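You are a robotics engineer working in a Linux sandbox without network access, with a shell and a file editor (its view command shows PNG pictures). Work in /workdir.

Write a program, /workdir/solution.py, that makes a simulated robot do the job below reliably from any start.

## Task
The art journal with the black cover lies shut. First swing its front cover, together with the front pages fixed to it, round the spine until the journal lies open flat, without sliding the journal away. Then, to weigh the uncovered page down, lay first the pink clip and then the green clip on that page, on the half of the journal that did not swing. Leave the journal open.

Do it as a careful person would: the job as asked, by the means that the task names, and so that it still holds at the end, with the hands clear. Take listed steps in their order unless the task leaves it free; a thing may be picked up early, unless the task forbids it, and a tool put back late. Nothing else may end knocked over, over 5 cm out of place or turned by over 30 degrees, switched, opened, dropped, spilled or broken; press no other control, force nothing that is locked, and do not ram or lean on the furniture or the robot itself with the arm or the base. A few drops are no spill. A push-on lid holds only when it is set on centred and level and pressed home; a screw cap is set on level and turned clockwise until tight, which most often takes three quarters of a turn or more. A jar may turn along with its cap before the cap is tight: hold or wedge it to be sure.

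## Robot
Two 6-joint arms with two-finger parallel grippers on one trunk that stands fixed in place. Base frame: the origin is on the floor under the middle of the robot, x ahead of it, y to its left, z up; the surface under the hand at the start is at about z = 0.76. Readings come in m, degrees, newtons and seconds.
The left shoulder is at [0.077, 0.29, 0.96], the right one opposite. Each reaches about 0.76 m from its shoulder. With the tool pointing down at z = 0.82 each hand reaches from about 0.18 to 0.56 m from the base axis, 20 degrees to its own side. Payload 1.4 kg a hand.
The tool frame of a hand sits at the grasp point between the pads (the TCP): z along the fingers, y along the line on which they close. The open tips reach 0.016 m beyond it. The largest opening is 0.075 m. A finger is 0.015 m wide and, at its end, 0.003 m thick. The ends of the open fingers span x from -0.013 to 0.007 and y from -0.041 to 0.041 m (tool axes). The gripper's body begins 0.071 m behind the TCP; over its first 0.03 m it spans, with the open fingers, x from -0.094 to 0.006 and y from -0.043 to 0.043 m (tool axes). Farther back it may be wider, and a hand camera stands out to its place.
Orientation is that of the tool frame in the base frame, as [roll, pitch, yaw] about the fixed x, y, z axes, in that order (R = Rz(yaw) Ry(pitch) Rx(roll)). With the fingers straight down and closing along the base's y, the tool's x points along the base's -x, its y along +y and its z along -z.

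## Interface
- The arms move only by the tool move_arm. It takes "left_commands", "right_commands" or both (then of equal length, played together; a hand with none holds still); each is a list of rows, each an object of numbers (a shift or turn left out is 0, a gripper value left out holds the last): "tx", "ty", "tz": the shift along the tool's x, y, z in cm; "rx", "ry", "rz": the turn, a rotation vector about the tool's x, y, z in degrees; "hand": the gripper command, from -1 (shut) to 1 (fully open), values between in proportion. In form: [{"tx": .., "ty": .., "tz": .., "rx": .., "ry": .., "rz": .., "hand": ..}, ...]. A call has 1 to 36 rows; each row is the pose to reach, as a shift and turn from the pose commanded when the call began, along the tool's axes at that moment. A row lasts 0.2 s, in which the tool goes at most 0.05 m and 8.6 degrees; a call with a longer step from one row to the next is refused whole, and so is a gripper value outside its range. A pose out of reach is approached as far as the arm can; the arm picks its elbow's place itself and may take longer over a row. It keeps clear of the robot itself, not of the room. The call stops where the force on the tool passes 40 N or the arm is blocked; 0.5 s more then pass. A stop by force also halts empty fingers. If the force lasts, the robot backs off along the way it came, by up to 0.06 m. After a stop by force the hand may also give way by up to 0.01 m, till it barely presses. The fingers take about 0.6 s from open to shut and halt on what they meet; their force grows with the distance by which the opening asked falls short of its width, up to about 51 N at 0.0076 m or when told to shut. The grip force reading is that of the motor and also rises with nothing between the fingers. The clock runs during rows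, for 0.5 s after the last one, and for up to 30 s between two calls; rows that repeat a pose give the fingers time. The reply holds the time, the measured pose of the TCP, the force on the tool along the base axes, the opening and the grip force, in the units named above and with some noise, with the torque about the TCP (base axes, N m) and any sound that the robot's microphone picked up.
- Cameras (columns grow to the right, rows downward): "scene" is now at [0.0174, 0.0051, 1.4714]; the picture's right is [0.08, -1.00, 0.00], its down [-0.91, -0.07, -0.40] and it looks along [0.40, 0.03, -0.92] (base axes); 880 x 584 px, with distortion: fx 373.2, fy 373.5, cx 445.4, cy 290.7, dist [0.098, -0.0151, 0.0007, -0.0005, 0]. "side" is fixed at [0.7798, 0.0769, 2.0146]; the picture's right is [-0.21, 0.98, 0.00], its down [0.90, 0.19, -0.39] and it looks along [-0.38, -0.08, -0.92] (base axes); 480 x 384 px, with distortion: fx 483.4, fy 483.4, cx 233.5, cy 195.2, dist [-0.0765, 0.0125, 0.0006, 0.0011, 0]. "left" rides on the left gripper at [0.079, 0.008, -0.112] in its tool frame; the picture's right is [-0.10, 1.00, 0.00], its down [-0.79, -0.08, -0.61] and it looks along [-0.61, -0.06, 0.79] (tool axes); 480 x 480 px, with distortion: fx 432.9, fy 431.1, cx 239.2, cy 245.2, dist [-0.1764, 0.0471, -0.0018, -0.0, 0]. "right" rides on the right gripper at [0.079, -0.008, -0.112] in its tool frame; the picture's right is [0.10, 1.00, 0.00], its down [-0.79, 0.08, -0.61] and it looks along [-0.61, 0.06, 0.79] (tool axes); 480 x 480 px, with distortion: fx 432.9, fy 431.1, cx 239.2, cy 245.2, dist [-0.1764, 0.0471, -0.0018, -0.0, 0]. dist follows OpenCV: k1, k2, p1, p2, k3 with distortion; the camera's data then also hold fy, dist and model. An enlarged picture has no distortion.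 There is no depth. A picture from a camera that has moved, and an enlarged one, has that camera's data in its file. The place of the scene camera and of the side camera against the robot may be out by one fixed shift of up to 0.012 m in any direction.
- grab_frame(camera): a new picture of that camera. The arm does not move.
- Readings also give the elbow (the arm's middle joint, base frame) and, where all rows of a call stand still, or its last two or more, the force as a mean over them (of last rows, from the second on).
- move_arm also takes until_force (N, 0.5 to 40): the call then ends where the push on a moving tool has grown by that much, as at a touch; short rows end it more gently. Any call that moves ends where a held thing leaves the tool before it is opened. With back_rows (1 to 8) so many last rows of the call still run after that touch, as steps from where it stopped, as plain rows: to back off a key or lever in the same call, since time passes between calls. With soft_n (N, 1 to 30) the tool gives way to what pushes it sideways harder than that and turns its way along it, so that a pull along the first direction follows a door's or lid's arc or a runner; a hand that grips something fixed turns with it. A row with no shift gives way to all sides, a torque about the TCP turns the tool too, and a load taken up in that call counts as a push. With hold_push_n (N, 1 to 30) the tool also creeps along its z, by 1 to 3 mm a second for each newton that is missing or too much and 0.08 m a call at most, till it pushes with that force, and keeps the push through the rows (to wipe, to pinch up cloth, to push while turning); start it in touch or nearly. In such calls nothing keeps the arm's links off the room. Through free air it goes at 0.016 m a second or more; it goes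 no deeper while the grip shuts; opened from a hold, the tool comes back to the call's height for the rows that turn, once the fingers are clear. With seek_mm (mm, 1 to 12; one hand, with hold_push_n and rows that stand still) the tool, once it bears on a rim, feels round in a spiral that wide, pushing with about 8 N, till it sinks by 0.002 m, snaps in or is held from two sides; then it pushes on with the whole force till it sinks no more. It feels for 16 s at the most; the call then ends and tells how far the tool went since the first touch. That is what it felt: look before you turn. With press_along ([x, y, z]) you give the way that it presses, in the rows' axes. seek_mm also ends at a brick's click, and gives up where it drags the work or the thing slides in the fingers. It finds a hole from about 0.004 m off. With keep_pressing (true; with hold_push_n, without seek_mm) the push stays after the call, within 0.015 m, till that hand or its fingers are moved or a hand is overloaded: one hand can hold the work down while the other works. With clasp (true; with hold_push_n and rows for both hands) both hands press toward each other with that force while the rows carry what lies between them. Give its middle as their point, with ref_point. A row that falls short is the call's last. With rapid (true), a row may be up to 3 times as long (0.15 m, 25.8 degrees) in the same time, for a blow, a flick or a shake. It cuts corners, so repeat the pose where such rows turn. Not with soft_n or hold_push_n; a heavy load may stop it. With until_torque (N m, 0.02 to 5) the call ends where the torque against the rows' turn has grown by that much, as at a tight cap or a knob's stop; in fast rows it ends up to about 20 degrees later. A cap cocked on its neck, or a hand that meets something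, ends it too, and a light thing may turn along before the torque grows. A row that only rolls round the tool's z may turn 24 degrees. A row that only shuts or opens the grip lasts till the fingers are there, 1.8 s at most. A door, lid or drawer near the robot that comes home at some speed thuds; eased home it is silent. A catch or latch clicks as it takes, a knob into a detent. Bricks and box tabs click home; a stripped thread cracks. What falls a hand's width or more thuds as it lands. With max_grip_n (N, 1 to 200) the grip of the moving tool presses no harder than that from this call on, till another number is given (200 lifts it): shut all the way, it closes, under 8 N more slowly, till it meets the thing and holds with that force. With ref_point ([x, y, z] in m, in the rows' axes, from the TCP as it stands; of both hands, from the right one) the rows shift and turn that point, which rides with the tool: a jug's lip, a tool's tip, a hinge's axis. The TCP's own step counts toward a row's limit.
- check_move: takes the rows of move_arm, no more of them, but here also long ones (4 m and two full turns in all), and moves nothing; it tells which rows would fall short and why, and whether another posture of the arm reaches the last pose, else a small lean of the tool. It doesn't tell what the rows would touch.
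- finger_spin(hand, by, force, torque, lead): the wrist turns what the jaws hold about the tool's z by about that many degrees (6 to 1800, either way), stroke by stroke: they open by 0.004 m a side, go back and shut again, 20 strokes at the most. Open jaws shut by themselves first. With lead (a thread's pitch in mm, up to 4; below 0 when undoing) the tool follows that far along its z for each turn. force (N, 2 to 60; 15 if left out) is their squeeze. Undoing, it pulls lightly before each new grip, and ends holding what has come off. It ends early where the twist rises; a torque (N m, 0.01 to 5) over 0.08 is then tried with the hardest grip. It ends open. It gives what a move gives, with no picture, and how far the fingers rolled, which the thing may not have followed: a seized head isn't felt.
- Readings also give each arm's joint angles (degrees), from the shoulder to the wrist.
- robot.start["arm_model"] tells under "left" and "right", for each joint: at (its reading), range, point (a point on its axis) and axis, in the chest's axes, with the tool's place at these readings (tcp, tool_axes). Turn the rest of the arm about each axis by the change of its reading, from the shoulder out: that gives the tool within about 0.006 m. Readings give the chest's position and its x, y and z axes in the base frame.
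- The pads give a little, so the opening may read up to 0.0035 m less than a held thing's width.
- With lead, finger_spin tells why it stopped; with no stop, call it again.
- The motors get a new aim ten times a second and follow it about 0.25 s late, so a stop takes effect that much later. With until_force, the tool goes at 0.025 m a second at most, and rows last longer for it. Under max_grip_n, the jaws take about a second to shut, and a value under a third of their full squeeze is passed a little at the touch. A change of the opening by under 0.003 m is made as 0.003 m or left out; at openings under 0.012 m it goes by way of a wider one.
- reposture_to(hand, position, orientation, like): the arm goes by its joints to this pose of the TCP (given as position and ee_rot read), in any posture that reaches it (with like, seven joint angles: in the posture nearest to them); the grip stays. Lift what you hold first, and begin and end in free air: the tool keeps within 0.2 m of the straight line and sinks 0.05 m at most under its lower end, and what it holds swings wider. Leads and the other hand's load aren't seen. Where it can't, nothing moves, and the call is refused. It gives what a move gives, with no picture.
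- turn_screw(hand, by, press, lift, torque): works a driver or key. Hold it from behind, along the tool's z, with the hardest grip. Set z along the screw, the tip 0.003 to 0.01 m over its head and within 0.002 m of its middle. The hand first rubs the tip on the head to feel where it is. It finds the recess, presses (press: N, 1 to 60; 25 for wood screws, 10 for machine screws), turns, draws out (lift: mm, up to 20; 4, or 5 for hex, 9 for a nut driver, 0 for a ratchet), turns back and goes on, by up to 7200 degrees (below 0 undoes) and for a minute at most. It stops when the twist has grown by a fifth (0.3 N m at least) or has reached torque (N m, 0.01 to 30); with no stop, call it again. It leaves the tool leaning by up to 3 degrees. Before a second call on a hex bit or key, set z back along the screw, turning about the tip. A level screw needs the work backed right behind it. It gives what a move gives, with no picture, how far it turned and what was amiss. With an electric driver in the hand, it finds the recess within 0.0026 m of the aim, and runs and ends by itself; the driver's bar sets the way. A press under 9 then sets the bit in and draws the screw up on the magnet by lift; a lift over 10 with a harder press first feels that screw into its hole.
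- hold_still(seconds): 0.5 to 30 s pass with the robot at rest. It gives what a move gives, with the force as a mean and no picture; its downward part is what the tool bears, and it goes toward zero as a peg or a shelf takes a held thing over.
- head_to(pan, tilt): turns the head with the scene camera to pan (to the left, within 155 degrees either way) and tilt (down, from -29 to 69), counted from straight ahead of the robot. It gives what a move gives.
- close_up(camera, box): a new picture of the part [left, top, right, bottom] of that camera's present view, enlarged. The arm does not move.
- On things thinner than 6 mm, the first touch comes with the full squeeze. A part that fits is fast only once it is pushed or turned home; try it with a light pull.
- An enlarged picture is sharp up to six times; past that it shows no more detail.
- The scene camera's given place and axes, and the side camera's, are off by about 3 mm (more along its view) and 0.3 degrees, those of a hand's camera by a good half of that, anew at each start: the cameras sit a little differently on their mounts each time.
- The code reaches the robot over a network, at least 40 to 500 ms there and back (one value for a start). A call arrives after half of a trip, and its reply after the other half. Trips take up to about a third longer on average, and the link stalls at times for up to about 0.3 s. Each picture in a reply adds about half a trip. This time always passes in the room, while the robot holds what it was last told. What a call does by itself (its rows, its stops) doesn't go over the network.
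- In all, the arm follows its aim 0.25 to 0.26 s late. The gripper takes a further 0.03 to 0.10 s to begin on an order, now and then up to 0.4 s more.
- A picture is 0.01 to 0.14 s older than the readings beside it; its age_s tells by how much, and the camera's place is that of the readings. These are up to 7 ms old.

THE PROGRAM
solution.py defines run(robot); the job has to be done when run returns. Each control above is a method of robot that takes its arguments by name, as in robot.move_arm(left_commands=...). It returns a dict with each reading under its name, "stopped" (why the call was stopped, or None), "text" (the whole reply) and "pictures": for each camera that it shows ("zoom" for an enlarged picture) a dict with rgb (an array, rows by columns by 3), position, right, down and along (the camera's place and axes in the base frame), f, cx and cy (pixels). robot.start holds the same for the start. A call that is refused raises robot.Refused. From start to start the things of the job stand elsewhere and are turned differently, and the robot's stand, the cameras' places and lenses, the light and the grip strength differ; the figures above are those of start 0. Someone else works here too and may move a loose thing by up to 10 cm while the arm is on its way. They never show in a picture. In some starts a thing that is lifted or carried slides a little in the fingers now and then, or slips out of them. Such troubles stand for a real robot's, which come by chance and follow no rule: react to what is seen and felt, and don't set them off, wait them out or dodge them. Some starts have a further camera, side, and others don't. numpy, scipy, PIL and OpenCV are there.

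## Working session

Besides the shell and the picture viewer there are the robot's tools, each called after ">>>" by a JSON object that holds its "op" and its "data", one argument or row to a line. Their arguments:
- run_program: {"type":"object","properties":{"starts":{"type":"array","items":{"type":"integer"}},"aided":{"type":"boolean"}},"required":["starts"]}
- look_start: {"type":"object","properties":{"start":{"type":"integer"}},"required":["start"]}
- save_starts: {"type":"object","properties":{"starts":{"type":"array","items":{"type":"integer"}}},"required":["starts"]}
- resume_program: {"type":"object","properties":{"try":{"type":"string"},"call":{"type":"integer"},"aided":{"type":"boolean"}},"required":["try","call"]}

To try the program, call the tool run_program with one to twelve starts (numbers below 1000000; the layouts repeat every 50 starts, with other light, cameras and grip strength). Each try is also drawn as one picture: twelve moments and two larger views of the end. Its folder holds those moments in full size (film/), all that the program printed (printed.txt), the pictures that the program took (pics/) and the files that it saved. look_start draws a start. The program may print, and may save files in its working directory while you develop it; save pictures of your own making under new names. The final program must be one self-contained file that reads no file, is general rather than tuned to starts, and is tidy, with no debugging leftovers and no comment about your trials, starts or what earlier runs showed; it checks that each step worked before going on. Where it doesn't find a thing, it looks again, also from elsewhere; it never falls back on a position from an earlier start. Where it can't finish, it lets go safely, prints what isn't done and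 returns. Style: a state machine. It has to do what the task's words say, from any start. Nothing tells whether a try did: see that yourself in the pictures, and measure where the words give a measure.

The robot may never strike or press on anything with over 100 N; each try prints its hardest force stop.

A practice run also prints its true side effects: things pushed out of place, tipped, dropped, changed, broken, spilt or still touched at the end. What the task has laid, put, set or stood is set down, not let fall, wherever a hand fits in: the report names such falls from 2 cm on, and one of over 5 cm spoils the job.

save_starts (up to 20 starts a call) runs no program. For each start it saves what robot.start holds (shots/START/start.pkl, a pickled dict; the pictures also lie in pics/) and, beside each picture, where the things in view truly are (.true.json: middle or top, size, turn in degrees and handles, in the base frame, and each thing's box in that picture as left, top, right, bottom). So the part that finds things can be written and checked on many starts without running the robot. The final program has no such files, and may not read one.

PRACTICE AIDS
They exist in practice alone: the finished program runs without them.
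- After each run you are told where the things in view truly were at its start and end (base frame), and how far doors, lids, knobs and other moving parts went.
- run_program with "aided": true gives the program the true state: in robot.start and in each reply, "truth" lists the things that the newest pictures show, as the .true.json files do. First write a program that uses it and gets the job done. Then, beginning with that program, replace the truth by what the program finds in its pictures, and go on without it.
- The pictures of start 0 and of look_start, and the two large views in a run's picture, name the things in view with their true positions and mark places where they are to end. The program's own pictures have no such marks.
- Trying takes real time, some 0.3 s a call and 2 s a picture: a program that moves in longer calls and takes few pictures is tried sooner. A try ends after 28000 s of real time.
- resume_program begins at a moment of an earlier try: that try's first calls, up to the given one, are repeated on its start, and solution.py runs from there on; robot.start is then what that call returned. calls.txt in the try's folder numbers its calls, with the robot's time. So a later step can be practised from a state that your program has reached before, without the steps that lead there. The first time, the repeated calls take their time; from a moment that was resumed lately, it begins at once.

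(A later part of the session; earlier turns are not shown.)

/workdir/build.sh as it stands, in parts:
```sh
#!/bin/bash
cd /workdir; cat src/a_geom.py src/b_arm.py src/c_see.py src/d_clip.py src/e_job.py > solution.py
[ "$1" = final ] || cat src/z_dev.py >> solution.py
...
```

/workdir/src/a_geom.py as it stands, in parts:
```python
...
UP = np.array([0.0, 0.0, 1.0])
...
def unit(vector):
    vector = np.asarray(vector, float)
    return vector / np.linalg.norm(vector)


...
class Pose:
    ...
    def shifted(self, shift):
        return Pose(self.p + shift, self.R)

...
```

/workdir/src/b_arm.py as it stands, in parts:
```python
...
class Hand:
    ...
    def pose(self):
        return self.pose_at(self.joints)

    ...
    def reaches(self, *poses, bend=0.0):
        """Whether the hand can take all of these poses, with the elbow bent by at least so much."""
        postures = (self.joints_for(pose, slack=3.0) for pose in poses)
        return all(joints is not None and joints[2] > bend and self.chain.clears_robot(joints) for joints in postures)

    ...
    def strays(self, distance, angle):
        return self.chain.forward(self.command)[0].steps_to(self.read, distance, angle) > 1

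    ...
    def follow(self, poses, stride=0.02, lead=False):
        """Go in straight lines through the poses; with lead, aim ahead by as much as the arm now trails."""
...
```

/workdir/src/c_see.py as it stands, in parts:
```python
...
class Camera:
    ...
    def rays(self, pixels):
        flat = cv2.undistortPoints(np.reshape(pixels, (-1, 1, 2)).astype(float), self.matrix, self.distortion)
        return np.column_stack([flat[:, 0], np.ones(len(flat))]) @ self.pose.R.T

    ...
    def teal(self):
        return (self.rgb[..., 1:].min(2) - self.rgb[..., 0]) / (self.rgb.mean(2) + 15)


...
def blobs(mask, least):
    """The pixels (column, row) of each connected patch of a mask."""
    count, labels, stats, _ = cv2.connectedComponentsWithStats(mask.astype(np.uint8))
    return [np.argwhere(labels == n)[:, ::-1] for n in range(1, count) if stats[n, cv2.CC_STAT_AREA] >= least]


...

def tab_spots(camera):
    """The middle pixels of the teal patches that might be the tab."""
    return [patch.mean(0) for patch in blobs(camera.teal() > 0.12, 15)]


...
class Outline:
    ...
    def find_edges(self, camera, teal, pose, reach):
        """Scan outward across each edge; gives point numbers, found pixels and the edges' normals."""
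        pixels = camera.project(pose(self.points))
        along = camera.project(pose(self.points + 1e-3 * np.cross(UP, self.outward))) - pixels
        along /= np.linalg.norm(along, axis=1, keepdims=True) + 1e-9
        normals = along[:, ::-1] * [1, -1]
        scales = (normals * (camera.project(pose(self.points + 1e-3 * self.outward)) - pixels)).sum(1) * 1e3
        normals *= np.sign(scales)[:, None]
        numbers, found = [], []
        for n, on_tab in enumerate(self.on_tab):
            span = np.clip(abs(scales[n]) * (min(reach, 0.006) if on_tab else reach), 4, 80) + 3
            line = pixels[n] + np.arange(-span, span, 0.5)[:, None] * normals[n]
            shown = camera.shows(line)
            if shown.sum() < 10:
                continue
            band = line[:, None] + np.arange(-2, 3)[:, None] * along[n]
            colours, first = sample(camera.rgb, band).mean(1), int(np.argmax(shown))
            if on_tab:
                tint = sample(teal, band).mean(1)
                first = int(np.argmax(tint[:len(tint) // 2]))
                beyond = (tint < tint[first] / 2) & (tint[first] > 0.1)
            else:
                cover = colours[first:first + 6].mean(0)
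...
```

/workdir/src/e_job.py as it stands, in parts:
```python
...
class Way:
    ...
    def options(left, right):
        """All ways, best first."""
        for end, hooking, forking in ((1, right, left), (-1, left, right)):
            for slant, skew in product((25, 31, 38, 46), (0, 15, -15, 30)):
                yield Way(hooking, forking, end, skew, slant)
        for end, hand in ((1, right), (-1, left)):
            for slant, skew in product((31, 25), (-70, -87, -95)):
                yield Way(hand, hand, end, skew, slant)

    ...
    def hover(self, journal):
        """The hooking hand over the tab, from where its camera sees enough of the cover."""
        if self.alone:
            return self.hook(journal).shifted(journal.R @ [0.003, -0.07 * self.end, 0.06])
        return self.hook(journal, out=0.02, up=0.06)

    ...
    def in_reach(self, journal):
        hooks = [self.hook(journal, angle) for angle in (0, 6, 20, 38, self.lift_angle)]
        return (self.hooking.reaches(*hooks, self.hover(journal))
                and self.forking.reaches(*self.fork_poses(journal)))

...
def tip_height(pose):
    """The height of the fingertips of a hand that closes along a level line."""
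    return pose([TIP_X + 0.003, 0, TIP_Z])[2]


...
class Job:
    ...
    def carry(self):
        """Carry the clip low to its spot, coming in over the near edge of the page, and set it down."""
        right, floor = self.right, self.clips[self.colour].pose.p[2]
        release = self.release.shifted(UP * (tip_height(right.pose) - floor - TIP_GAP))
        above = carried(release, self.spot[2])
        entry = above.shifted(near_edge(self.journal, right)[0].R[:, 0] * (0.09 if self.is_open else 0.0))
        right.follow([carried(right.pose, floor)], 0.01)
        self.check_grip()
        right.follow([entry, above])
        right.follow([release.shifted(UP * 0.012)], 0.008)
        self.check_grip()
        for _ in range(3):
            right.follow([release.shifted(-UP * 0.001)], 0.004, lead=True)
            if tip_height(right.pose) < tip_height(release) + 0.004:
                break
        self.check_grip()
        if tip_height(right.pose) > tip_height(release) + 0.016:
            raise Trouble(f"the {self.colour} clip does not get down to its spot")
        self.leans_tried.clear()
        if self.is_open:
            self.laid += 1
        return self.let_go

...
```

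```bash
cd /workdir; for r in 030_start351 030_start356 030_start373; do echo == $r; grep -v sway runs/$r/spy.txt | cut -c1-190; done
```

```text
== 030_start351
[0 t0] survey
  # 1 journal (-0.0, [0.65, 0.057, 0.774])
  # 4 pink ([0.532, -0.152, 0.768], -160.0, 0)
  # 4 green ([0.438, -0.199, 0.768], -26.0, 0)
[6 t7] calibrate
  cal [-0.7 -0.1 -0.4 -0.3  1.5 -3.4] [ 0.7 -8.3  0.9]
  cal [ 0.3  0.4 -0.4  0.1  0.4 -4.5] [10.   5.6  0.4]
[22 t32] plan_opening
  way (False, 1, 0, 25) None
[22 t32] hook
  sight 26 [-0.1 -1.6  1.9] [-0.1  0.2  0.4] [ 29.  31. 114. -14.  78. -95.] [ 0.3  0.4 -0.4  0.1  0.4 -4.5]
  sight 30 [1.3 1.8 3.1] [-0.2  0.4 -0. ] [ 29.  40. 115. -24.  77. -96.] [ 0.3  0.4 -0.4  0.1  0.4 -4.5]
  tip [145.9 -10.1  -6. ] tabshift [1.3 1.8 3.1] None
[33 t53] lift
  # 35 journal (10.5, [0.651, 0.057, 0.774])
  # 36 journal (19.2, [0.652, 0.058, 0.774])
  # 39 journal (29.8, [0.652, 0.059, 0.774])
  # 40 journal (39.5, [0.652, 0.059, 0.774])
  # 41 journal (47.9, [0.652, 0.059, 0.774])
  tip [ 91.4 -14.6 105.7] tabshift [1.3 1.8 3.1] 49
[43 t64] take_over
  # 47 journal (41.3, [0.652, 0.059, 0.774])
[50 t78] lay_open
  # 51 journal (166.4, [0.652, 0.059, 0.774])
  # 52 journal (172.5, [0.653, 0.059, 0.774])
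  # 53 journal (182.1, [0.652, 0.059, 0.774])
[54 t91] survey
[56 t95] plan_move
  move pink 36 [82.5 40.   0. ]
[56 t95] pick
  width 0.016 tip in clip [-3.3 -1.6  6.1] side False err [12.2  3.9]
[67 t111] carry
  release: width 0.0156 tip z 7.8
  # 72 pink ([0.624, -0.03, 0.782], -155.0, 1)
[74 t122] survey
[76 t127] plan_move
  move green 30 [ 82.5 -40.    0. ]
[76 t127] pick
  width 0.0175 tip in clip [3.4 3.2 6.2] side False err [ 8.8 -0.1]
[85 t140] carry
  # 87 STOP stopped in row 15 (right hand): the held thing left the tool; the commanded pose is now the measured one
  # 87 TEXT stopped in row 15 (right hand): the held thing left the tool; the commanded pose is now the measured one
  # 87 green ([0.543, -0.005, 0.781], 51.0, 1)
Trouble in carry: the right arm stopped: stopped in row 15 (right hand): the held thing left the tool; the commanded pose is now the measured one
[87 t146] put_down
[87 t146] back_off
[89 t150] survey
[91 t154] plan_move
  move green 30 [ 82.5 -40.    0. ]
[91 t154] pick
  # 96 green ([0.591, 0.078, 0.781], 47.0, 1)
Trouble in pick: the green clip is not where it was
[97 t162] put_down
[97 t162] back_off
[99 t167] survey
[101 t171] plan_move
  move green 46 [ 82.5 -40.    0. ]
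[101 t171] pick
  width 0.0179 tip in clip [ 3.4 -0.4  4.1] side False err [10.8  6.8]
[110 t188] carry
  release: width 0.0179 tip z 11.9
  # 115 green ([0.566, 0.026, 0.79], 33.0, 16)
[117 t200] survey
  # 119 green ([0.565, 0.025, 0.781], 33.0, 1)
The journal is open, both clips are on it.
== 030_start356
[0 t0] survey
  # 1 journal (-0.0, [0.65, 0.057, 0.774])
  # 4 pink ([0.371, -0.222, 0.768], -133.0, 0)
  # 4 green ([0.411, -0.085, 0.768], 15.0, 0)
[6 t6] calibrate
  cal [ 0.1 -0.3  0.   2.1  4.3 -2.4] [-5.2 -7.3  0.8]
  cal [ 0.8 -0.3  0.1 -0.3  0.7 -0.7] [-7.5  0.8  0. ]
[22 t31] plan_opening
  way (False, 1, 0, 25) None
[22 t31] hook
  sight 26 [-3.8 -3.9  1.3] [-0.5  0.4  0.6] [ 30.  32. 111. -12.  78. -99.] [ 0.8 -0.3  0.1 -0.3  0.7 -0.7]
  sight 30 [-3.1 -2.7  1.6] [-0.6  0.4  0.6] [ 30.  42. 112. -23.  78. -99.] [ 0.8 -0.3  0.1 -0.3  0.7 -0.7]
  tip [146.3 -11.9  -7.3] tabshift [-3.1 -2.7  1.6] None
[31 t48] lift
  # 33 journal (11.1, [0.651, 0.057, 0.774])
  # 34 journal (21.5, [0.651, 0.058, 0.774])
  # 37 journal (28.8, [0.651, 0.058, 0.774])
  # 38 journal (39.7, [0.651, 0.058, 0.774])
  # 39 journal (50.9, [0.651, 0.058, 0.774])
  tip [ 86.5 -13.9 108.1] tabshift [-3.1 -2.7  1.6] 51
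[41 t59] take_over
  # 45 journal (42.5, [0.651, 0.057, 0.774])
[48 t74] lay_open
  # 49 journal (167.4, [0.651, 0.057, 0.774])
  # 50 journal (173.5, [0.651, 0.057, 0.774])
  # 51 journal (182.1, [0.651, 0.057, 0.774])
[52 t86] survey
[54 t90] plan_move
  move pink 36 [82.5 40.   0. ]
[54 t90] pick
  width 0.0166 tip in clip [-6.   2.7  4.1] side False err [-5.4  7.4]
[63 t103] carry
Trouble in carry: the right arm stopped: it fell short
[69 t116] put_down
  release: width 0.016 tip z 11.4
  # 71 pink ([0.634, -0.026, 0.782], -155.0, 1)
  # 73 journal (182.1, [0.64, 0.046, 0.774])
Trouble in let_go: the right arm stopped: it fell short
[73 t121] back_off
[75 t124] survey
  # 77 pink ([0.62, -0.035, 0.782], -159.0, 1)
[77 t128] plan_move
  move pink 33 [82.5 40.   0. ]
[77 t128] pick
  width 0.0171 tip in clip [ 6.7 -0.7  3.7] side False err [-1.3  7.4]
[87 t145] carry
  release: width 0.0171 tip z 4.1
  # 92 pink ([0.608, -0.036, 0.782], -155.0, 1)
[94 t158] survey
[96 t162] plan_move
  move green 30 [ 82.5 -40.    0. ]
[96 t162] pick
  width 0.0178 tip in clip [0.3 0.7 2.9] side False err [-4.6  4.6]
[105 t175] carry
  release: width 0.0173 tip z 8.9
  # 112 green ([0.557, 0.024, 0.781], 34.0, 1)
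[114 t190] survey
The journal is open, both clips are on it.
== 030_start373
[0 t0] survey
  # 1 journal (-0.0, [0.615, 0.092, 0.774])
  # 4 pink ([0.339, -0.093, 0.768], 121.0, 0)
  # 4 green ([0.532, -0.076, 0.768], -92.0, 0)
[6 t7] calibrate
  cal [-0.2 -0.4 -0.5 -1.5  1.7  1.4] [-7.3 -9.   0.5]
  cal [ 0.2 -0.4 -0.5 -4.1 -0.6  2.7] [-13.9 -10.3  -0.5]
[25 t38] plan_opening
  way (False, 1, 0, 25) None
[25 t38] hook
  sight 29 [-1.  -0.9  0.2] [0.2 0.  0.2] [ 36.  34. 110.  -8.  83. -98.] [ 0.2 -0.4 -0.5 -4.1 -0.6  2.7]
  sight 33 [-0.5  0.2  0.9] [0.1 0.1 0. ] [ 36.  43. 112. -19.  84. -99.] [ 0.2 -0.4 -0.5 -4.1 -0.6  2.7]
  tip [144.3 -11.9  -5.1] tabshift [-0.5  0.2  0.9] None
[35 t58] lift
  # 37 journal (7.7, [0.616, 0.092, 0.774])
  # 38 journal (18.7, [0.619, 0.096, 0.774])
  # 41 journal (27.2, [0.621, 0.098, 0.774])
  # 42 journal (36.0, [0.622, 0.098, 0.774])
  # 43 journal (46.5, [0.622, 0.098, 0.774])
  tip [ 89.4 -18.4 109.9] tabshift [-0.5  0.2  0.9] 50
[45 t69] take_over
  # 49 journal (40.1, [0.621, 0.098, 0.774])
[52 t85] lay_open
  # 53 journal (167.0, [0.621, 0.098, 0.774])
  # 54 journal (174.0, [0.622, 0.098, 0.774])
  # 55 journal (182.1, [0.621, 0.098, 0.774])
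[56 t98] survey
[58 t101] plan_move
  move pink 39 [82.5 40.   0. ]
[58 t101] pick
  # 60 pink ([0.277, -0.074, 0.768], 115.0, 0)
Trouble in pick: the pink clip is not where it was
[62 t109] put_down
[62 t109] back_off
[64 t113] survey
[66 t120] plan_move
  move pink 39 [82.5 40.   0. ]
[66 t120] pick
  width 0.018 tip in clip [1.2 1.3 1.2] side False err [6.1 1.9]
[75 t136] carry
  release: width 0.0178 tip z 5.6
  # 82 pink ([0.592, 0.012, 0.782], 30.0, 1)
  # 84 journal (182.1, [0.619, 0.097, 0.774])
[84 t153] survey
[86 t158] plan_move
  move green 36 [ 82.5 -40.    0. ]
[86 t158] pick
  width 0.0172 tip in clip [-2.   0.8  4.2] side False err [8.2 3.1]
[97 t178] carry
  release: width 0.0169 tip z 5.4
  # 102 green ([0.527, 0.064, 0.781], -143.0, 1)
[104 t191] survey
The journal is open, both clips are on it.
```

```bash
cd /workdir; python - <<'EOF'
import re
p='src/e_job.py'; s=open(p).read()
s=s.replace("""        for _ in range(3):
            right.follow([release.shifted(-UP * 0.001)], 0.004, lead=True)
            if tip_height(right.pose) < tip_height(release) + 0.004:
                break
""","""        for _ in range(2):  # once more if the arm stays high without pressing on anything
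            right.follow([release.shifted(-UP * 0.001)], 0.004, lead=True)
            if tip_height(right.pose) < tip_height(release) + 0.005 or right.strays(0.009, 2.0):
                break
""")
s=s.replace("for slant, skew in product((31, 25), (-70, -87, -95)):","for skew, slant in product((-87, -80, -70), (31, 25)):")
s=s.replace("""        return (self.hooking.reaches(*hooks, self.hover(journal))
""","""        return (self.hooking.reaches(*hooks, self.hover(journal), bend=36)
""")
open(p,'w').write(s)
p='src/c_see.py'; s=open(p).read()
s=s.replace('''def tab_spots(camera):
    """The middle pixels of the teal patches that might be the tab."""
    return [patch.mean(0) for patch in blobs(camera.teal() > 0.12, 15)]''','''def tab_spots(camera, least_tint=0.12):
    """The middle pixels of the teal patches that might be the tab."""
    return [patch.mean(0) for patch in blobs(camera.teal() > least_tint, 15)]''')
s=s.replace('''    found = []
    for spot in tab_spots(camera):
        misses = np.linalg.norm(np.cross(arc - camera.pose.p, unit(camera.rays(spot)[0])), axis=1)
        found.append((misses.min(), angles[misses.argmin()]))
    miss, angle = min(found, default=(np.inf, None))
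    return angle if miss < 0.015 else None
''','''    for least_tint in (0.12, 0.06):  # seen edge on, the tab is pale
        found = []
        for spot in tab_spots(camera, least_tint):
            misses = np.linalg.norm(np.cross(arc - camera.pose.p, unit(camera.rays(spot)[0])), axis=1)
            found.append((misses.min(), angles[misses.argmin()]))
        miss, angle = min(found, default=(np.inf, None))
        if miss < 0.015:
            return angle
    return None
''')
open(p,'w').write(s)
EOF
./build.sh; cat dev/lib.py; time python dev/t2.py
```

```text
1353 solution.py
import pickle,sys,json,types,time,glob
for _f in ('a_geom','b_arm','c_see','d_clip','e_job'): exec(open(f'/workdir/src/{_f}.py').read())
from tools_list import truth
0 way 0 1 0 25 room 8 t0.0 | pink lean 18 room 97,80 [83. 40.] | green lean 15 room 66,28 [ 83. -40.]
1 way 0 1 0 25 room 45 t0.0 | pink lean 36 room 21,87 [83. 40.] | green lean 30 room 113,29 [ 82. -40.]
2 aside green [227.  60.] of 10 lean 15; way 0 1 0 25 room 35 t1.0 | pink lean 24 room 8,43 [83. 40.] | green lean 18 room 45,29 [ 82. -40.]
3 way 0 1 0 25 room 50 t0.0 | pink lean 24 room 36,62 [83. 40.] | green lean 18 room 79,29 [ 82. -40.]
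4 way 0 1 0 25 room 42 t0.0 | pink lean 15 room 76,64 [83. 40.] | green lean 15 room 9,28 [ 82. -40.]
5 way 0 1 0 25 room 43 t0.0 | pink lean 18 room 6,104 [83. 40.] | green lean 15 room 106,28 [ 82. -40.]
6 way 0 1 0 25 room 25 t0.0 | pink lean 36 room 83,61 [83. 40.] | green lean 30 room 82,29 [ 82. -40.]
7 way 0 1 0 25 room 6 t0.0 | pink lean 30 room 61,48 [83. 40.] | green lean 27 room 80,29 [ 82. -40.]
8 way 0 1 0 25 room 43 t0.0 | pink lean 21 room 63,104 [83. 40.] | green lean 18 room 94,29 [ 82. -40.]
9 aside green [228.  60.] of 10 lean 15; way 0 1 0 25 room 14 t1.1 | pink lean 21 room 48,50 [83. 40.] | green lean 18 room 46,29 [ 82. -40.]
10 way 0 1 -15 25 room 5 t0.1 | pink lean 24 room 72,50 [83. 40.] | green lean 21 room 31,29 [ 83. -40.]
11 way 0 1 0 25 room 11 t0.0 | pink lean 15 room 33,67 [83. 40.] | green lean 15 room 87,28 [ 82. -40.]
12 way 0 1 0 25 room 40 t0.0 | pink lean 18 room 10,103 [83. 40.] | green lean 15 room 92,28 [ 82. -40.]
13 way 0 1 -15 25 room 7 t0.1 | pink lean 15 room 46,74 [83. 40.] | green lean 15 room 40,28 [ 82. -40.]
14 way 0 1 0 25 room 6 t0.0 | pink lean 21 room 40,57 [83. 40.] | green lean 18 room 48,29 [ 82. -40.]
15 way 0 1 0 25 room 26 t0.0 | pink lean 24 room 53,73 [83. 40.] | green lean 18 room 97,29 [ 82. -40.]
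16 aside green [228.  60.] of 10 lean 15; way 0 1 0 25 room 43 t1.0 | pink lean 16 room 101,46 [83. 40.] | green lean 21 room 48,29 [ 83. -40.]
17 way 0 1 0 25 room 17 t0.0 | pink lean 24 room 32,45 [83. 40.] | green lean 18 room 85,29 [ 82. -40.]
18 aside pink [228.  60.] of 10 lean 15; way 0 1 0 25 room 42 t1.1 | pink lean 21 room 48,102 [83. 40.] | green lean 18 room 113,29 [ 82. -40.]
19 way 0 1 -15 25 room 9 t0.1 | pink lean 18 room 45,74 [83. 40.] | green lean 15 room 58,28 [ 83. -40.]
20 aside green [228.  60.] of 10 lean 15; way 0 1 0 25 room 42 t1.0 | pink lean 15 room 85,66 [82. 40.] | green lean 15 room 43,28 [ 82. -40.]
21 aside green [228.  60.] of 10 lean 15; way 0 1 0 25 room 23 t1.1 | pink lean 15 room 43,63 [83. 40.] | green lean 15 room 46,28 [ 82. -40.]
22 aside green [268.  60.] of 10 lean 15; aside pink [268. -60.] of 10 lean 15; way 0 1 0 25 room 23 t2.4 | pink lean 21 room 49,60 [83. 40.] | green lean 18 room 74,29 [ 82. -40.]
23 way 0 1 0 25 room 40 t0.0 | pink lean 30 room 92,48 [83. 40.] | green lean 27 room 10,29 [ 82. -40.]
24 aside green [227.  60.] of 10 lean 15; way 0 1 0 25 room 43 t1.1 | pink lean 15 room 51,64 [83. 40.] | green lean 15 room 44,28 [ 82. -40.]
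25 way 0 1 0 25 room 7 t0.0 | pink lean 21 room 50,54 [83. 40.] | green lean 18 room 41,29 [ 82. -40.]
26 way 0 1 0 25 room 53 t0.0 | pink lean 30 room 57,100 [83. 40.] | green lean 27 room 111,29 [ 82. -40.]
27 aside pink [268.  60.] of 10 lean 15; way 0 1 0 25 room 44 t1.1 | pink lean 21 room 25,55 [83. 40.] | green lean 18 room 13,29 [ 82. -40.]
28 way 0 1 0 25 room 16 t0.0 | pink lean 15 room 67,77 [82. 40.] | green lean 15 room 31,28 [ 82. -40.]
29 aside green [227.  60.] of 10 lean 15; way 0 1 0 25 room 32 t1.1 | pink lean 30 room 51,36 [83. 40.] | green lean 27 room 52,29 [ 82. -40.]
30 aside pink [228.  60.] of 10 lean 15; way 0 1 0 25 room 42 t1.4 | pink lean 21 room 48,108 [83. 40.] | green lean 18 room 102,29 [ 82. -40.]
31 way 0 1 0 25 room 35 t0.0 | pink lean 21 room 67,50 [83. 40.] | green lean 18 room 90,29 [ 82. -40.]
32 way 0 1 0 25 room 5 t0.0 | pink lean 21 room 78,66 [83. 40.] | green lean 18 room 49,29 [ 82. -40.]
33 way 0 1 0 25 room 9 t0.0 | pink lean 21 room 94,62 [83. 40.] | green lean 18 room 46,29 [ 82. -40.]
34 way 0 1 0 25 room 32 t0.0 | pink lean 2 room 77,63 [83. 40.] | green lean 15 room 63,28 [ 82. -40.]
35 aside green [228.  60.] of 10 lean 15; way 0 1 0 25 room 43 t1.4 | pink lean 27 room 70,39 [83. 40.] | green lean 24 room 48,29 [ 83. -40.]
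36 aside green [ 126. -203.] of 11 lean 15; way 1 1 -87 31 room 17 t1.8 | pink lean 24 room 99,41 [ 98. -58.] | green lean 24 room 51,15 [ 34. -46.]
37 way 0 1 0 25 room 43 t0.0 | pink lean 18 room 22,94 [83. 40.] | green lean 15 room 99,28 [ 82. -40.]
38 way 0 1 0 25 room 16 t0.0 | pink lean 15 room 103,82 [83. 40.] | green lean 15 room 70,28 [ 82. -40.]
39 way 0 1 0 25 room 6 t0.0 | pink lean 27 room 46,41 [83. 40.] | green lean 21 room 30,29 [ 82. -40.]
real	1m0.781s
user	1m0.687s
sys	0m0.203s
```

>>> {"op": "run_program", "data": {
  "starts": [186,336,386,436,486,356],
  "aided": true
}}

```text
start 186: the program ran to its end; ended at 201 s after 121 calls; force stops 0; side effects: none; picture: runs/031_start186/film.png
truly, at the start (base frame, m): journal front pages middle [0.606, 0.002, 0.777], turned to -0.0 degrees (shut 0.0, open 183.0); pink clip middle [0.342, -0.135, 0.768], turned 159.0 degrees; art journal middle [0.609, 0.003, 0.767], turned -46.0 degrees; green clip middle [0.411, 0.015, 0.768], turned -123.0 degrees; pink clip jaw middle [0.339, -0.134, 0.778], turned to -0.0 degrees (shut 0.0, open 34.0); green clip jaw middle [0.409, 0.012, 0.778], turned to -0.0 degrees (shut 0.0, open 34.0); pen cap middle [0.471, -0.28, 0.769], turned -175.0 degrees; written journal page middle [0.606, 0.003, 0.773], turned to -0.0 degrees (shut 0.0, open 181.0); blank journal page middle [0.606, 0.003, 0.773], turned to -0.0 degrees (shut 0.0, open 181.0); kraft art board middle [0.302, -0.45, 0.761], turned -42.0 degrees; paint towel middle [0.51, -0.409, 0.774], its own corners [[0.541, -0.301, 0.766], [0.53, -0.304, 0.772], [0.519, -0.296, 0.776], [0.544, -0.306, 0.783]], 27% lying open
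truly, at the end (base frame, m): journal front pages middle [0.511, 0.099, 0.766], turned to 180.6 degrees (shut 0.0, open 183.0); pink clip middle [0.578, -0.061, 0.782], turned -155.0 degrees; art journal middle [0.609, 0.005, 0.767], turned -45.0 degrees; green clip middle [0.543, -0.009, 0.781], turned -149.0 degrees; kraft art board middle [0.302, -0.45, 0.761], turned -42.0 degrees; wooden stamp middle [0.202, -0.583, 0.773], turned -138.0 degrees; paint towel middle [0.51, -0.409, 0.774], its own corners [[0.541, -0.301, 0.766], [0.53, -0.304, 0.772], [0.519, -0.296, 0.776], [0.544, -0.306, 0.783]], 27% lying open; pen cap middle [0.471, -0.28, 0.769], turned -175.0 degrees; wooden stamp middle [0.255, -0.636, 0.773], turned -131.0 degrees; ballpoint pen middle [0.539, -0.272, 0.768], turned -175.0 degrees; heat tool middle [0.442, -0.654, 0.784], turned 163.0 degrees; wooden stamp middle [0.188, -0.668, 0.773], turned -129.0 degrees; wooden stamp middle [0.241, -0.721, 0.773], turned -143.0 degrees; blue clip jaw middle [0.349, -0.766, 0.778], turned to -0.0 degrees (shut 0.0, open 34.0); blue clip middle [0.347, -0.764, 0.768], turned -51.0 degrees
truly, parts that move: journal front pages turns from 0 (shut) to 183 (open) degrees: -0 at the start, -0 to 180.7 on the way, 180.6 at the end; pink clip jaw turns from 0 (shut) to 34 (open) degrees: -0 at the start, -0 to -0 on the way, -0 at the end; green clip jaw turns from 0 (shut) to 34 (open) degrees: -0 at the start, -0 to -0 on the way, -0 at the end; written journal page turns from 0 (shut) to 181 (open) degrees: -0 at the start, -0 to -0 on the way, -0 at the end; blank journal page turns from 0 (shut) to 181 (open) degrees: -0 at the start, -0 to -0 on the way, -0 at the end; blue clip jaw turns from 0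 (shut) to 34 (open) degrees: -0 at the start, -0 to -0 on the way, -0 at the end; stamp case lid turns from 0 (shut) to 175 (open) degrees: -0 at the start, -0 to -0 on the way, -0 at the end; pink paint flip lid turns from 0 (shut) to 150 (open) degrees: -0 at the start, -0 to -0 on the way, -0 at the end

start 336: the program ran to its end; ended at 170 s after 123 calls; force stops 0; side effects: none; picture: runs/031_start336/film.png
truly, at the start (base frame, m): journal front pages middle [0.606, 0.002, 0.777], turned to -0.0 degrees (shut 0.0, open 183.0); pink clip middle [0.342, -0.135, 0.768], turned 159.0 degrees; art journal middle [0.609, 0.003, 0.767], turned -46.0 degrees; green clip middle [0.411, 0.015, 0.768], turned -123.0 degrees; pink clip jaw middle [0.339, -0.134, 0.778], turned to -0.0 degrees (shut 0.0, open 34.0); green clip jaw middle [0.409, 0.012, 0.778], turned to -0.0 degrees (shut 0.0, open 34.0); pen cap middle [0.471, -0.28, 0.769], turned -175.0 degrees; ballpoint pen middle [0.539, -0.272, 0.768], turned -175.0 degrees; kraft art board middle [0.302, -0.45, 0.761], turned -42.0 degrees; paint towel middle [0.51, -0.409, 0.774], its own corners [[0.541, -0.301, 0.766], [0.53, -0.304, 0.772], [0.519, -0.296, 0.776], [0.544, -0.306, 0.783]], 27% lying open; written journal page middle [0.606, 0.003, 0.773], turned to -0.0 degrees (shut 0.0, open 181.0); blank journal page middle [0.606, 0.003, 0.773], turned to -0.0 degrees (shut 0.0, open 181.0)
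truly, at the end (base frame, m): journal front pages middle [0.513, 0.109, 0.766], turned to 180.7 degrees (shut 0.0, open 183.0); pink clip middle [0.586, -0.051, 0.782], turned -157.0 degrees; art journal middle [0.613, 0.016, 0.767], turned -44.0 degrees; green clip middle [0.551, 0.002, 0.781], turned -150.0 degrees; kraft art board middle [0.302, -0.45, 0.761], turned -42.0 degrees; wooden stamp middle [0.202, -0.583, 0.773], turned -138.0 degrees; pen cap middle [0.471, -0.28, 0.769], turned -175.0 degrees; paint towel middle [0.51, -0.409, 0.774], its own corners [[0.541, -0.301, 0.766], [0.53, -0.304, 0.772], [0.519, -0.296, 0.776], [0.544, -0.306, 0.783]], 27% lying open; wooden stamp middle [0.255, -0.636, 0.773], turned -131.0 degrees; ballpoint pen middle [0.539, -0.272, 0.768], turned -175.0 degrees; wooden stamp middle [0.188, -0.668, 0.773], turned -129.0 degrees; heat tool middle [0.442, -0.654, 0.784], turned 163.0 degrees; wooden stamp middle [0.241, -0.721, 0.773], turned -143.0 degrees; blue clip jaw middle [0.349, -0.766, 0.778], turned to -0.0 degrees (shut 0.0, open 34.0); blue clip middle [0.347, -0.764, 0.768], turned -51.0 degrees
truly, parts that move: journal front pages turns from 0 (shut) to 183 (open) degrees: -0 at the start, -0 to 180.7 on the way, 180.7 at the end; pink clip jaw turns from 0 (shut) to 34 (open) degrees: -0 at the start, -0 to -0 on the way, -0 at the end; green clip jaw turns from 0 (shut) to 34 (open) degrees: -0 at the start, -0 to -0 on the way, -0 at the end; written journal page turns from 0 (shut) to 181 (open) degrees: -0 at the start, -0 to -0 on the way, -0 at the end; blank journal page turns from 0 (shut) to 181 (open) degrees: -0 at the start, -0 to -0 on the way, -0 at the end; blue clip jaw turns from 0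 (shut) to 34 (open) degrees: -0 at the start, -0 to -0 on the way, -0 at the end; stamp case lid turns from 0 (shut) to 175 (open) degrees: -0 at the start, -0 to -0 on the way, -0 at the end; pink paint flip lid turns from 0 (shut) to 150 (open) degrees: -0 at the start, -0 to -0 on the way, -0 at the end

start 386: the program ran to its end; ended at 166 s after 119 calls; force stops 0; side effects: none; picture: runs/031_start386/film.png
truly, at the start (base frame, m): journal front pages middle [0.606, 0.002, 0.777], turned to -0.0 degrees (shut 0.0, open 183.0); pink clip middle [0.342, -0.135, 0.768], turned 159.0 degrees; art journal middle [0.609, 0.003, 0.767], turned -46.0 degrees; green clip middle [0.411, 0.015, 0.768], turned -123.0 degrees; pink clip jaw middle [0.339, -0.134, 0.778], turned to -0.0 degrees (shut 0.0, open 34.0); green clip jaw middle [0.409, 0.012, 0.778], turned to -0.0 degrees (shut 0.0, open 34.0); pen cap middle [0.471, -0.28, 0.769], turned -175.0 degrees; ballpoint pen middle [0.539, -0.272, 0.768], turned -175.0 degrees; kraft art board middle [0.302, -0.45, 0.761], turned -42.0 degrees; paint towel middle [0.51, -0.409, 0.774], its own corners [[0.541, -0.301, 0.766], [0.53, -0.304, 0.772], [0.519, -0.296, 0.776], [0.544, -0.306, 0.783]], 27% lying open; written journal page middle [0.606, 0.003, 0.773], turned to -0.0 degrees (shut 0.0, open 181.0); blank journal page middle [0.606, 0.003, 0.773], turned to -0.0 degrees (shut 0.0, open 181.0)
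truly, at the end (base frame, m): journal front pages middle [0.514, 0.104, 0.766], turned to 180.7 degrees (shut 0.0, open 183.0); pink clip middle [0.584, -0.059, 0.782], turned -156.0 degrees; art journal middle [0.612, 0.01, 0.767], turned -45.0 degrees; green clip middle [0.546, -0.006, 0.781], turned -149.0 degrees; kraft art board middle [0.302, -0.45, 0.761], turned -42.0 degrees; wooden stamp middle [0.202, -0.583, 0.773], turned -138.0 degrees; paint towel middle [0.51, -0.409, 0.774], its own corners [[0.541, -0.301, 0.766], [0.53, -0.304, 0.772], [0.519, -0.296, 0.776], [0.544, -0.306, 0.783]], 27% lying open; pen cap middle [0.471, -0.28, 0.769], turned -175.0 degrees; wooden stamp middle [0.255, -0.636, 0.773], turned -131.0 degrees; wooden stamp middle [0.188, -0.668, 0.773], turned -129.0 degrees; ballpoint pen middle [0.539, -0.272, 0.768], turned -175.0 degrees; heat tool middle [0.442, -0.654, 0.784], turned 163.0 degrees; wooden stamp middle [0.241, -0.721, 0.773], turned -143.0 degrees; blue clip jaw middle [0.349, -0.766, 0.778], turned to -0.0 degrees (shut 0.0, open 34.0); blue clip middle [0.347, -0.764, 0.768], turned -51.0 degrees; yellow clip jaw middle [0.281, -0.801, 0.778], turned to -0.0 degrees (shut 0.0, open 34.0)
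truly, parts that move: journal front pages turns from 0 (shut) to 183 (open) degrees: -0 at the start, -0 to 180.7 on the way, 180.7 at the end; pink clip jaw turns from 0 (shut) to 34 (open) degrees: -0 at the start, -0 to 0.2 on the way, -0 at the end; green clip jaw turns from 0 (shut) to 34 (open) degrees: -0 at the start, -0 to -0 on the way, -0 at the end; written journal page turns from 0 (shut) to 181 (open) degrees: -0 at the start, -0 to -0 on the way, -0 at the end; blank journal page turns from 0 (shut) to 181 (open) degrees: -0 at the start, -0 to -0 on the way, -0 at the end; blue clip jaw turns from 0 (shut) to 34 (open) degrees: -0 at the start, -0 to -0 on the way, -0 at the end; stamp case lid turns from 0 (shut) to 175 (open) degrees: -0 at the start, -0 to -0 on the way, -0 at the end; pink paint flip lid turns from 0 (shut) to 150 (open) degrees: -0 at the start, -0 to -0 on the way, -0 at the end

start 436: the program ran to its end; ended at 172 s after 113 calls; force stops 0; side effects: none; picture: runs/031_start436/film.png
truly, at the start (base frame, m): journal front pages middle [0.606, 0.002, 0.777], turned to -0.0 degrees (shut 0.0, open 183.0); pink clip middle [0.342, -0.135, 0.768], turned 158.0 degrees; art journal middle [0.609, 0.003, 0.767], turned -46.0 degrees; green clip middle [0.411, 0.015, 0.768], turned -123.0 degrees; pink clip jaw middle [0.339, -0.134, 0.778], turned to -0.0 degrees (shut 0.0, open 34.0); green clip jaw middle [0.409, 0.012, 0.778], turned to -0.0 degrees (shut 0.0, open 34.0); pen cap middle [0.471, -0.28, 0.769], turned -175.0 degrees; ballpoint pen middle [0.539, -0.272, 0.768], turned -175.0 degrees; written journal page middle [0.606, 0.003, 0.773], turned to -0.0 degrees (shut 0.0, open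 181.0); blank journal page middle [0.606, 0.003, 0.773], turned to -0.0 degrees (shut 0.0, open 181.0); kraft art board middle [0.302, -0.45, 0.761], turned -42.0 degrees
truly, at the end (base frame, m): journal front pages middle [0.51, 0.099, 0.766], turned to 180.6 degrees (shut 0.0, open 183.0); pink clip middle [0.592, -0.053, 0.782], turned -156.0 degrees; art journal middle [0.609, 0.005, 0.767], turned -45.0 degrees; green clip middle [0.546, -0.006, 0.781], turned -149.0 degrees; kraft art board middle [0.302, -0.45, 0.761], turned -42.0 degrees; wooden stamp middle [0.202, -0.583, 0.773], turned -138.0 degrees; pen cap middle [0.471, -0.28, 0.769], turned -175.0 degrees; paint towel middle [0.51, -0.41, 0.774], its own corners [[0.541, -0.301, 0.766], [0.53, -0.304, 0.772], [0.519, -0.296, 0.776], [0.544, -0.307, 0.783]], 27% lying open; wooden stamp middle [0.255, -0.636, 0.773], turned -131.0 degrees; ballpoint pen middle [0.539, -0.272, 0.768], turned -175.0 degrees; heat tool switch middle [0.467, -0.662, 0.812], slid to 0.0 (shut 0.0, open 0.012); heat tool middle [0.441, -0.654, 0.784], turned 163.0 degrees; wooden stamp middle [0.187, -0.668, 0.773], turned -129.0 degrees; wooden stamp middle [0.24, -0.721, 0.773], turned -143.0 degrees; blue clip jaw middle [0.348, -0.766, 0.778], turned to -0.0 degrees (shut 0.0, open 34.0); blue clip middle [0.346, -0.764, 0.768], turned -51.0 degrees
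truly, parts that move: journal front pages turns from 0 (shut) to 183 (open) degrees: -0 at the start, -0 to 180.7 on the way, 180.6 at the end; pink clip jaw turns from 0 (shut) to 34 (open) degrees: -0 at the start, -0 to 0.1 on the way, -0 at the end; green clip jaw turns from 0 (shut) to 34 (open) degrees: -0 at the start, -0 to -0 on the way, -0 at the end; written journal page turns from 0 (shut) to 181 (open) degrees: -0 at the start, -0 to -0 on the way, -0 at the end; blank journal page turns from 0 (shut) to 181 (open) degrees: -0 at the start, -0 to -0 on the way, -0 at the end; heat tool switch slides from 0 (shut) to 12 (open) mm: 0 at the start, 0 to 0 on the way, 0 at the end; blue clip jaw turns from 0 (shut) to 34 (open) degrees: -0 at the start, -0 to -0 on the way, -0 at the end; stamp case lid turns from 0 (shut) to 175 (open) degrees: -0 at the start, -0 to -0 on the way, -0 at the end

start 486: the program ran to its end; ended at 198 s after 126 calls; force stops 0; side effects: none; picture: runs/031_start486/film.png
truly, at the start (base frame, m): journal front pages middle [0.606, 0.002, 0.777], turned to -0.0 degrees (shut 0.0, open 183.0); pink clip middle [0.342, -0.135, 0.768], turned 158.0 degrees; art journal middle [0.609, 0.003, 0.767], turned -46.0 degrees; green clip middle [0.411, 0.015, 0.768], turned -123.0 degrees; pink clip jaw middle [0.339, -0.134, 0.778], turned to -0.0 degrees (shut 0.0, open 34.0); green clip jaw middle [0.409, 0.012, 0.778], turned to -0.0 degrees (shut 0.0, open 34.0); pen cap middle [0.471, -0.28, 0.769], turned -175.0 degrees; ballpoint pen middle [0.539, -0.272, 0.768], turned -175.0 degrees; written journal page middle [0.606, 0.003, 0.773], turned to -0.0 degrees (shut 0.0, open 181.0); blank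 journal page middle [0.606, 0.003, 0.773], turned to -0.0 degrees (shut 0.0, open 181.0); kraft art board middle [0.302, -0.45, 0.761], turned -42.0 degrees
truly, at the end (base frame, m): journal front pages middle [0.511, 0.098, 0.766], turned to 180.6 degrees (shut 0.0, open 183.0); pink clip middle [0.581, -0.059, 0.782], turned -156.0 degrees; art journal middle [0.61, 0.004, 0.767], turned -45.0 degrees; green clip middle [0.544, -0.008, 0.781], turned -150.0 degrees; kraft art board middle [0.302, -0.45, 0.761], turned -42.0 degrees; pen cap middle [0.471, -0.28, 0.769], turned -175.0 degrees; paint towel middle [0.51, -0.41, 0.774], its own corners [[0.541, -0.301, 0.766], [0.53, -0.304, 0.772], [0.519, -0.296, 0.776], [0.544, -0.307, 0.783]], 27% lying open; wooden stamp middle [0.202, -0.583, 0.773], turned -138.0 degrees; wooden stamp middle [0.255, -0.636, 0.773], turned -131.0 degrees; ballpoint pen middle [0.539, -0.272, 0.768], turned -175.0 degrees; heat tool middle [0.441, -0.654, 0.784], turned 163.0 degrees; wooden stamp middle [0.187, -0.668, 0.773], turned -129.0 degrees; wooden stamp middle [0.24, -0.721, 0.773], turned -143.0 degrees; blue clip jaw middle [0.348, -0.766, 0.778], turned to -0.0 degrees (shut 0.0, open 34.0); blue clip middle [0.346, -0.764, 0.768], turned -51.0 degrees
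truly, parts that move: journal front pages turns from 0 (shut) to 183 (open) degrees: -0 at the start, -0 to 180.6 on the way, 180.6 at the end; pink clip jaw turns from 0 (shut) to 34 (open) degrees: -0 at the start, -0 to -0 on the way, -0 at the end; green clip jaw turns from 0 (shut) to 34 (open) degrees: -0 at the start, -0 to -0 on the way, -0 at the end; written journal page turns from 0 (shut) to 181 (open) degrees: -0 at the start, -0 to -0 on the way, -0 at the end; blank journal page turns from 0 (shut) to 181 (open) degrees: -0 at the start, -0 to -0 on the way, -0 at the end; blue clip jaw turns from 0 (shut) to 34 (open) degrees: -0 at the start, -0 to -0 on the way, -0 at the end; stamp case lid turns from 0 (shut) to 175 (open) degrees: -0 at the start, -0 to -0 on the way, -0 at the end; pink paint flip lid turns from 0 (shut) to 150 (open) degrees: -0 at the start, -0 to -0 on the way, -0 at the end

start 356: the program ran to its end; ended at 168 s after 102 calls; force stops 0; side effects: none; picture: runs/031_start356/film.png
truly, at the start (base frame, m): journal front pages middle [0.602, 0.009, 0.777], turned to -0.0 degrees (shut 0.0, open 183.0); pink clip middle [0.371, -0.222, 0.768], turned -133.0 degrees; art journal middle [0.604, 0.007, 0.767], turned -135.0 degrees; green clip middle [0.411, -0.085, 0.768], turned 15.0 degrees; pink clip jaw middle [0.368, -0.224, 0.778], turned to -0.0 degrees (shut 0.0, open 34.0); green clip jaw middle [0.414, -0.085, 0.778], turned to -0.0 degrees (shut 0.0, open 34.0); pen cap middle [0.507, -0.315, 0.769], turned -175.0 degrees; ballpoint pen middle [0.575, -0.307, 0.768], turned -175.0 degrees; written journal page middle [0.603, 0.01, 0.773], turned to -0.0 degrees (shut 0.0, open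 181.0); blank journal page middle [0.603, 0.01, 0.773], turned to -0.0 degrees (shut 0.0, open 181.0); kraft art board middle [0.337, -0.486, 0.761], turned -42.0 degrees; paint towel middle [0.545, -0.445, 0.774], its own corners [[0.576, -0.337, 0.766], [0.566, -0.339, 0.772], [0.555, -0.331, 0.776], [0.58, -0.342, 0.783]], 27% lying open
truly, at the end (base frame, m): journal front pages middle [0.699, 0.105, 0.767], turned to 182.1 degrees (shut 0.0, open 183.0); pink clip middle [0.626, -0.03, 0.782], turned -154.0 degrees; art journal middle [0.603, 0.008, 0.767], turned -135.0 degrees; green clip middle [0.572, 0.029, 0.781], turned 34.0 degrees; kraft art board middle [0.337, -0.486, 0.761], turned -42.0 degrees; wooden stamp middle [0.237, -0.619, 0.773], turned -138.0 degrees; pen cap middle [0.507, -0.315, 0.769], turned -175.0 degrees; paint towel middle [0.545, -0.445, 0.774], its own corners [[0.576, -0.337, 0.766], [0.566, -0.339, 0.772], [0.555, -0.331, 0.776], [0.58, -0.342, 0.783]], 27% lying open; wooden stamp middle [0.29, -0.672, 0.773], turned -131.0 degrees; ballpoint pen middle [0.575, -0.307, 0.768], turned -175.0 degrees; heat tool middle [0.477, -0.689, 0.784], turned 163.0 degrees; wooden stamp middle [0.276, -0.757, 0.773], turned -143.0 degrees
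truly, parts that move: journal front pages turns from 0 (shut) to 183 (open) degrees: -0 at the start, -0 to 182.1 on the way, 182.1 at the end; pink clip jaw turns from 0 (shut) to 34 (open) degrees: -0 at the start, -0 to -0 on the way, -0 at the end; green clip jaw turns from 0 (shut) to 34 (open) degrees: -0 at the start, -0 to -0 on the way, -0 at the end; written journal page turns from 0 (shut) to 181 (open) degrees: -0 at the start, -0 to -0 on the way, -0 at the end; blank journal page turns from 0 (shut) to 181 (open) degrees: -0 at the start, -0 to -0 on the way, -0 at the end
Trouble in pick: the pink clip is not where it was
```

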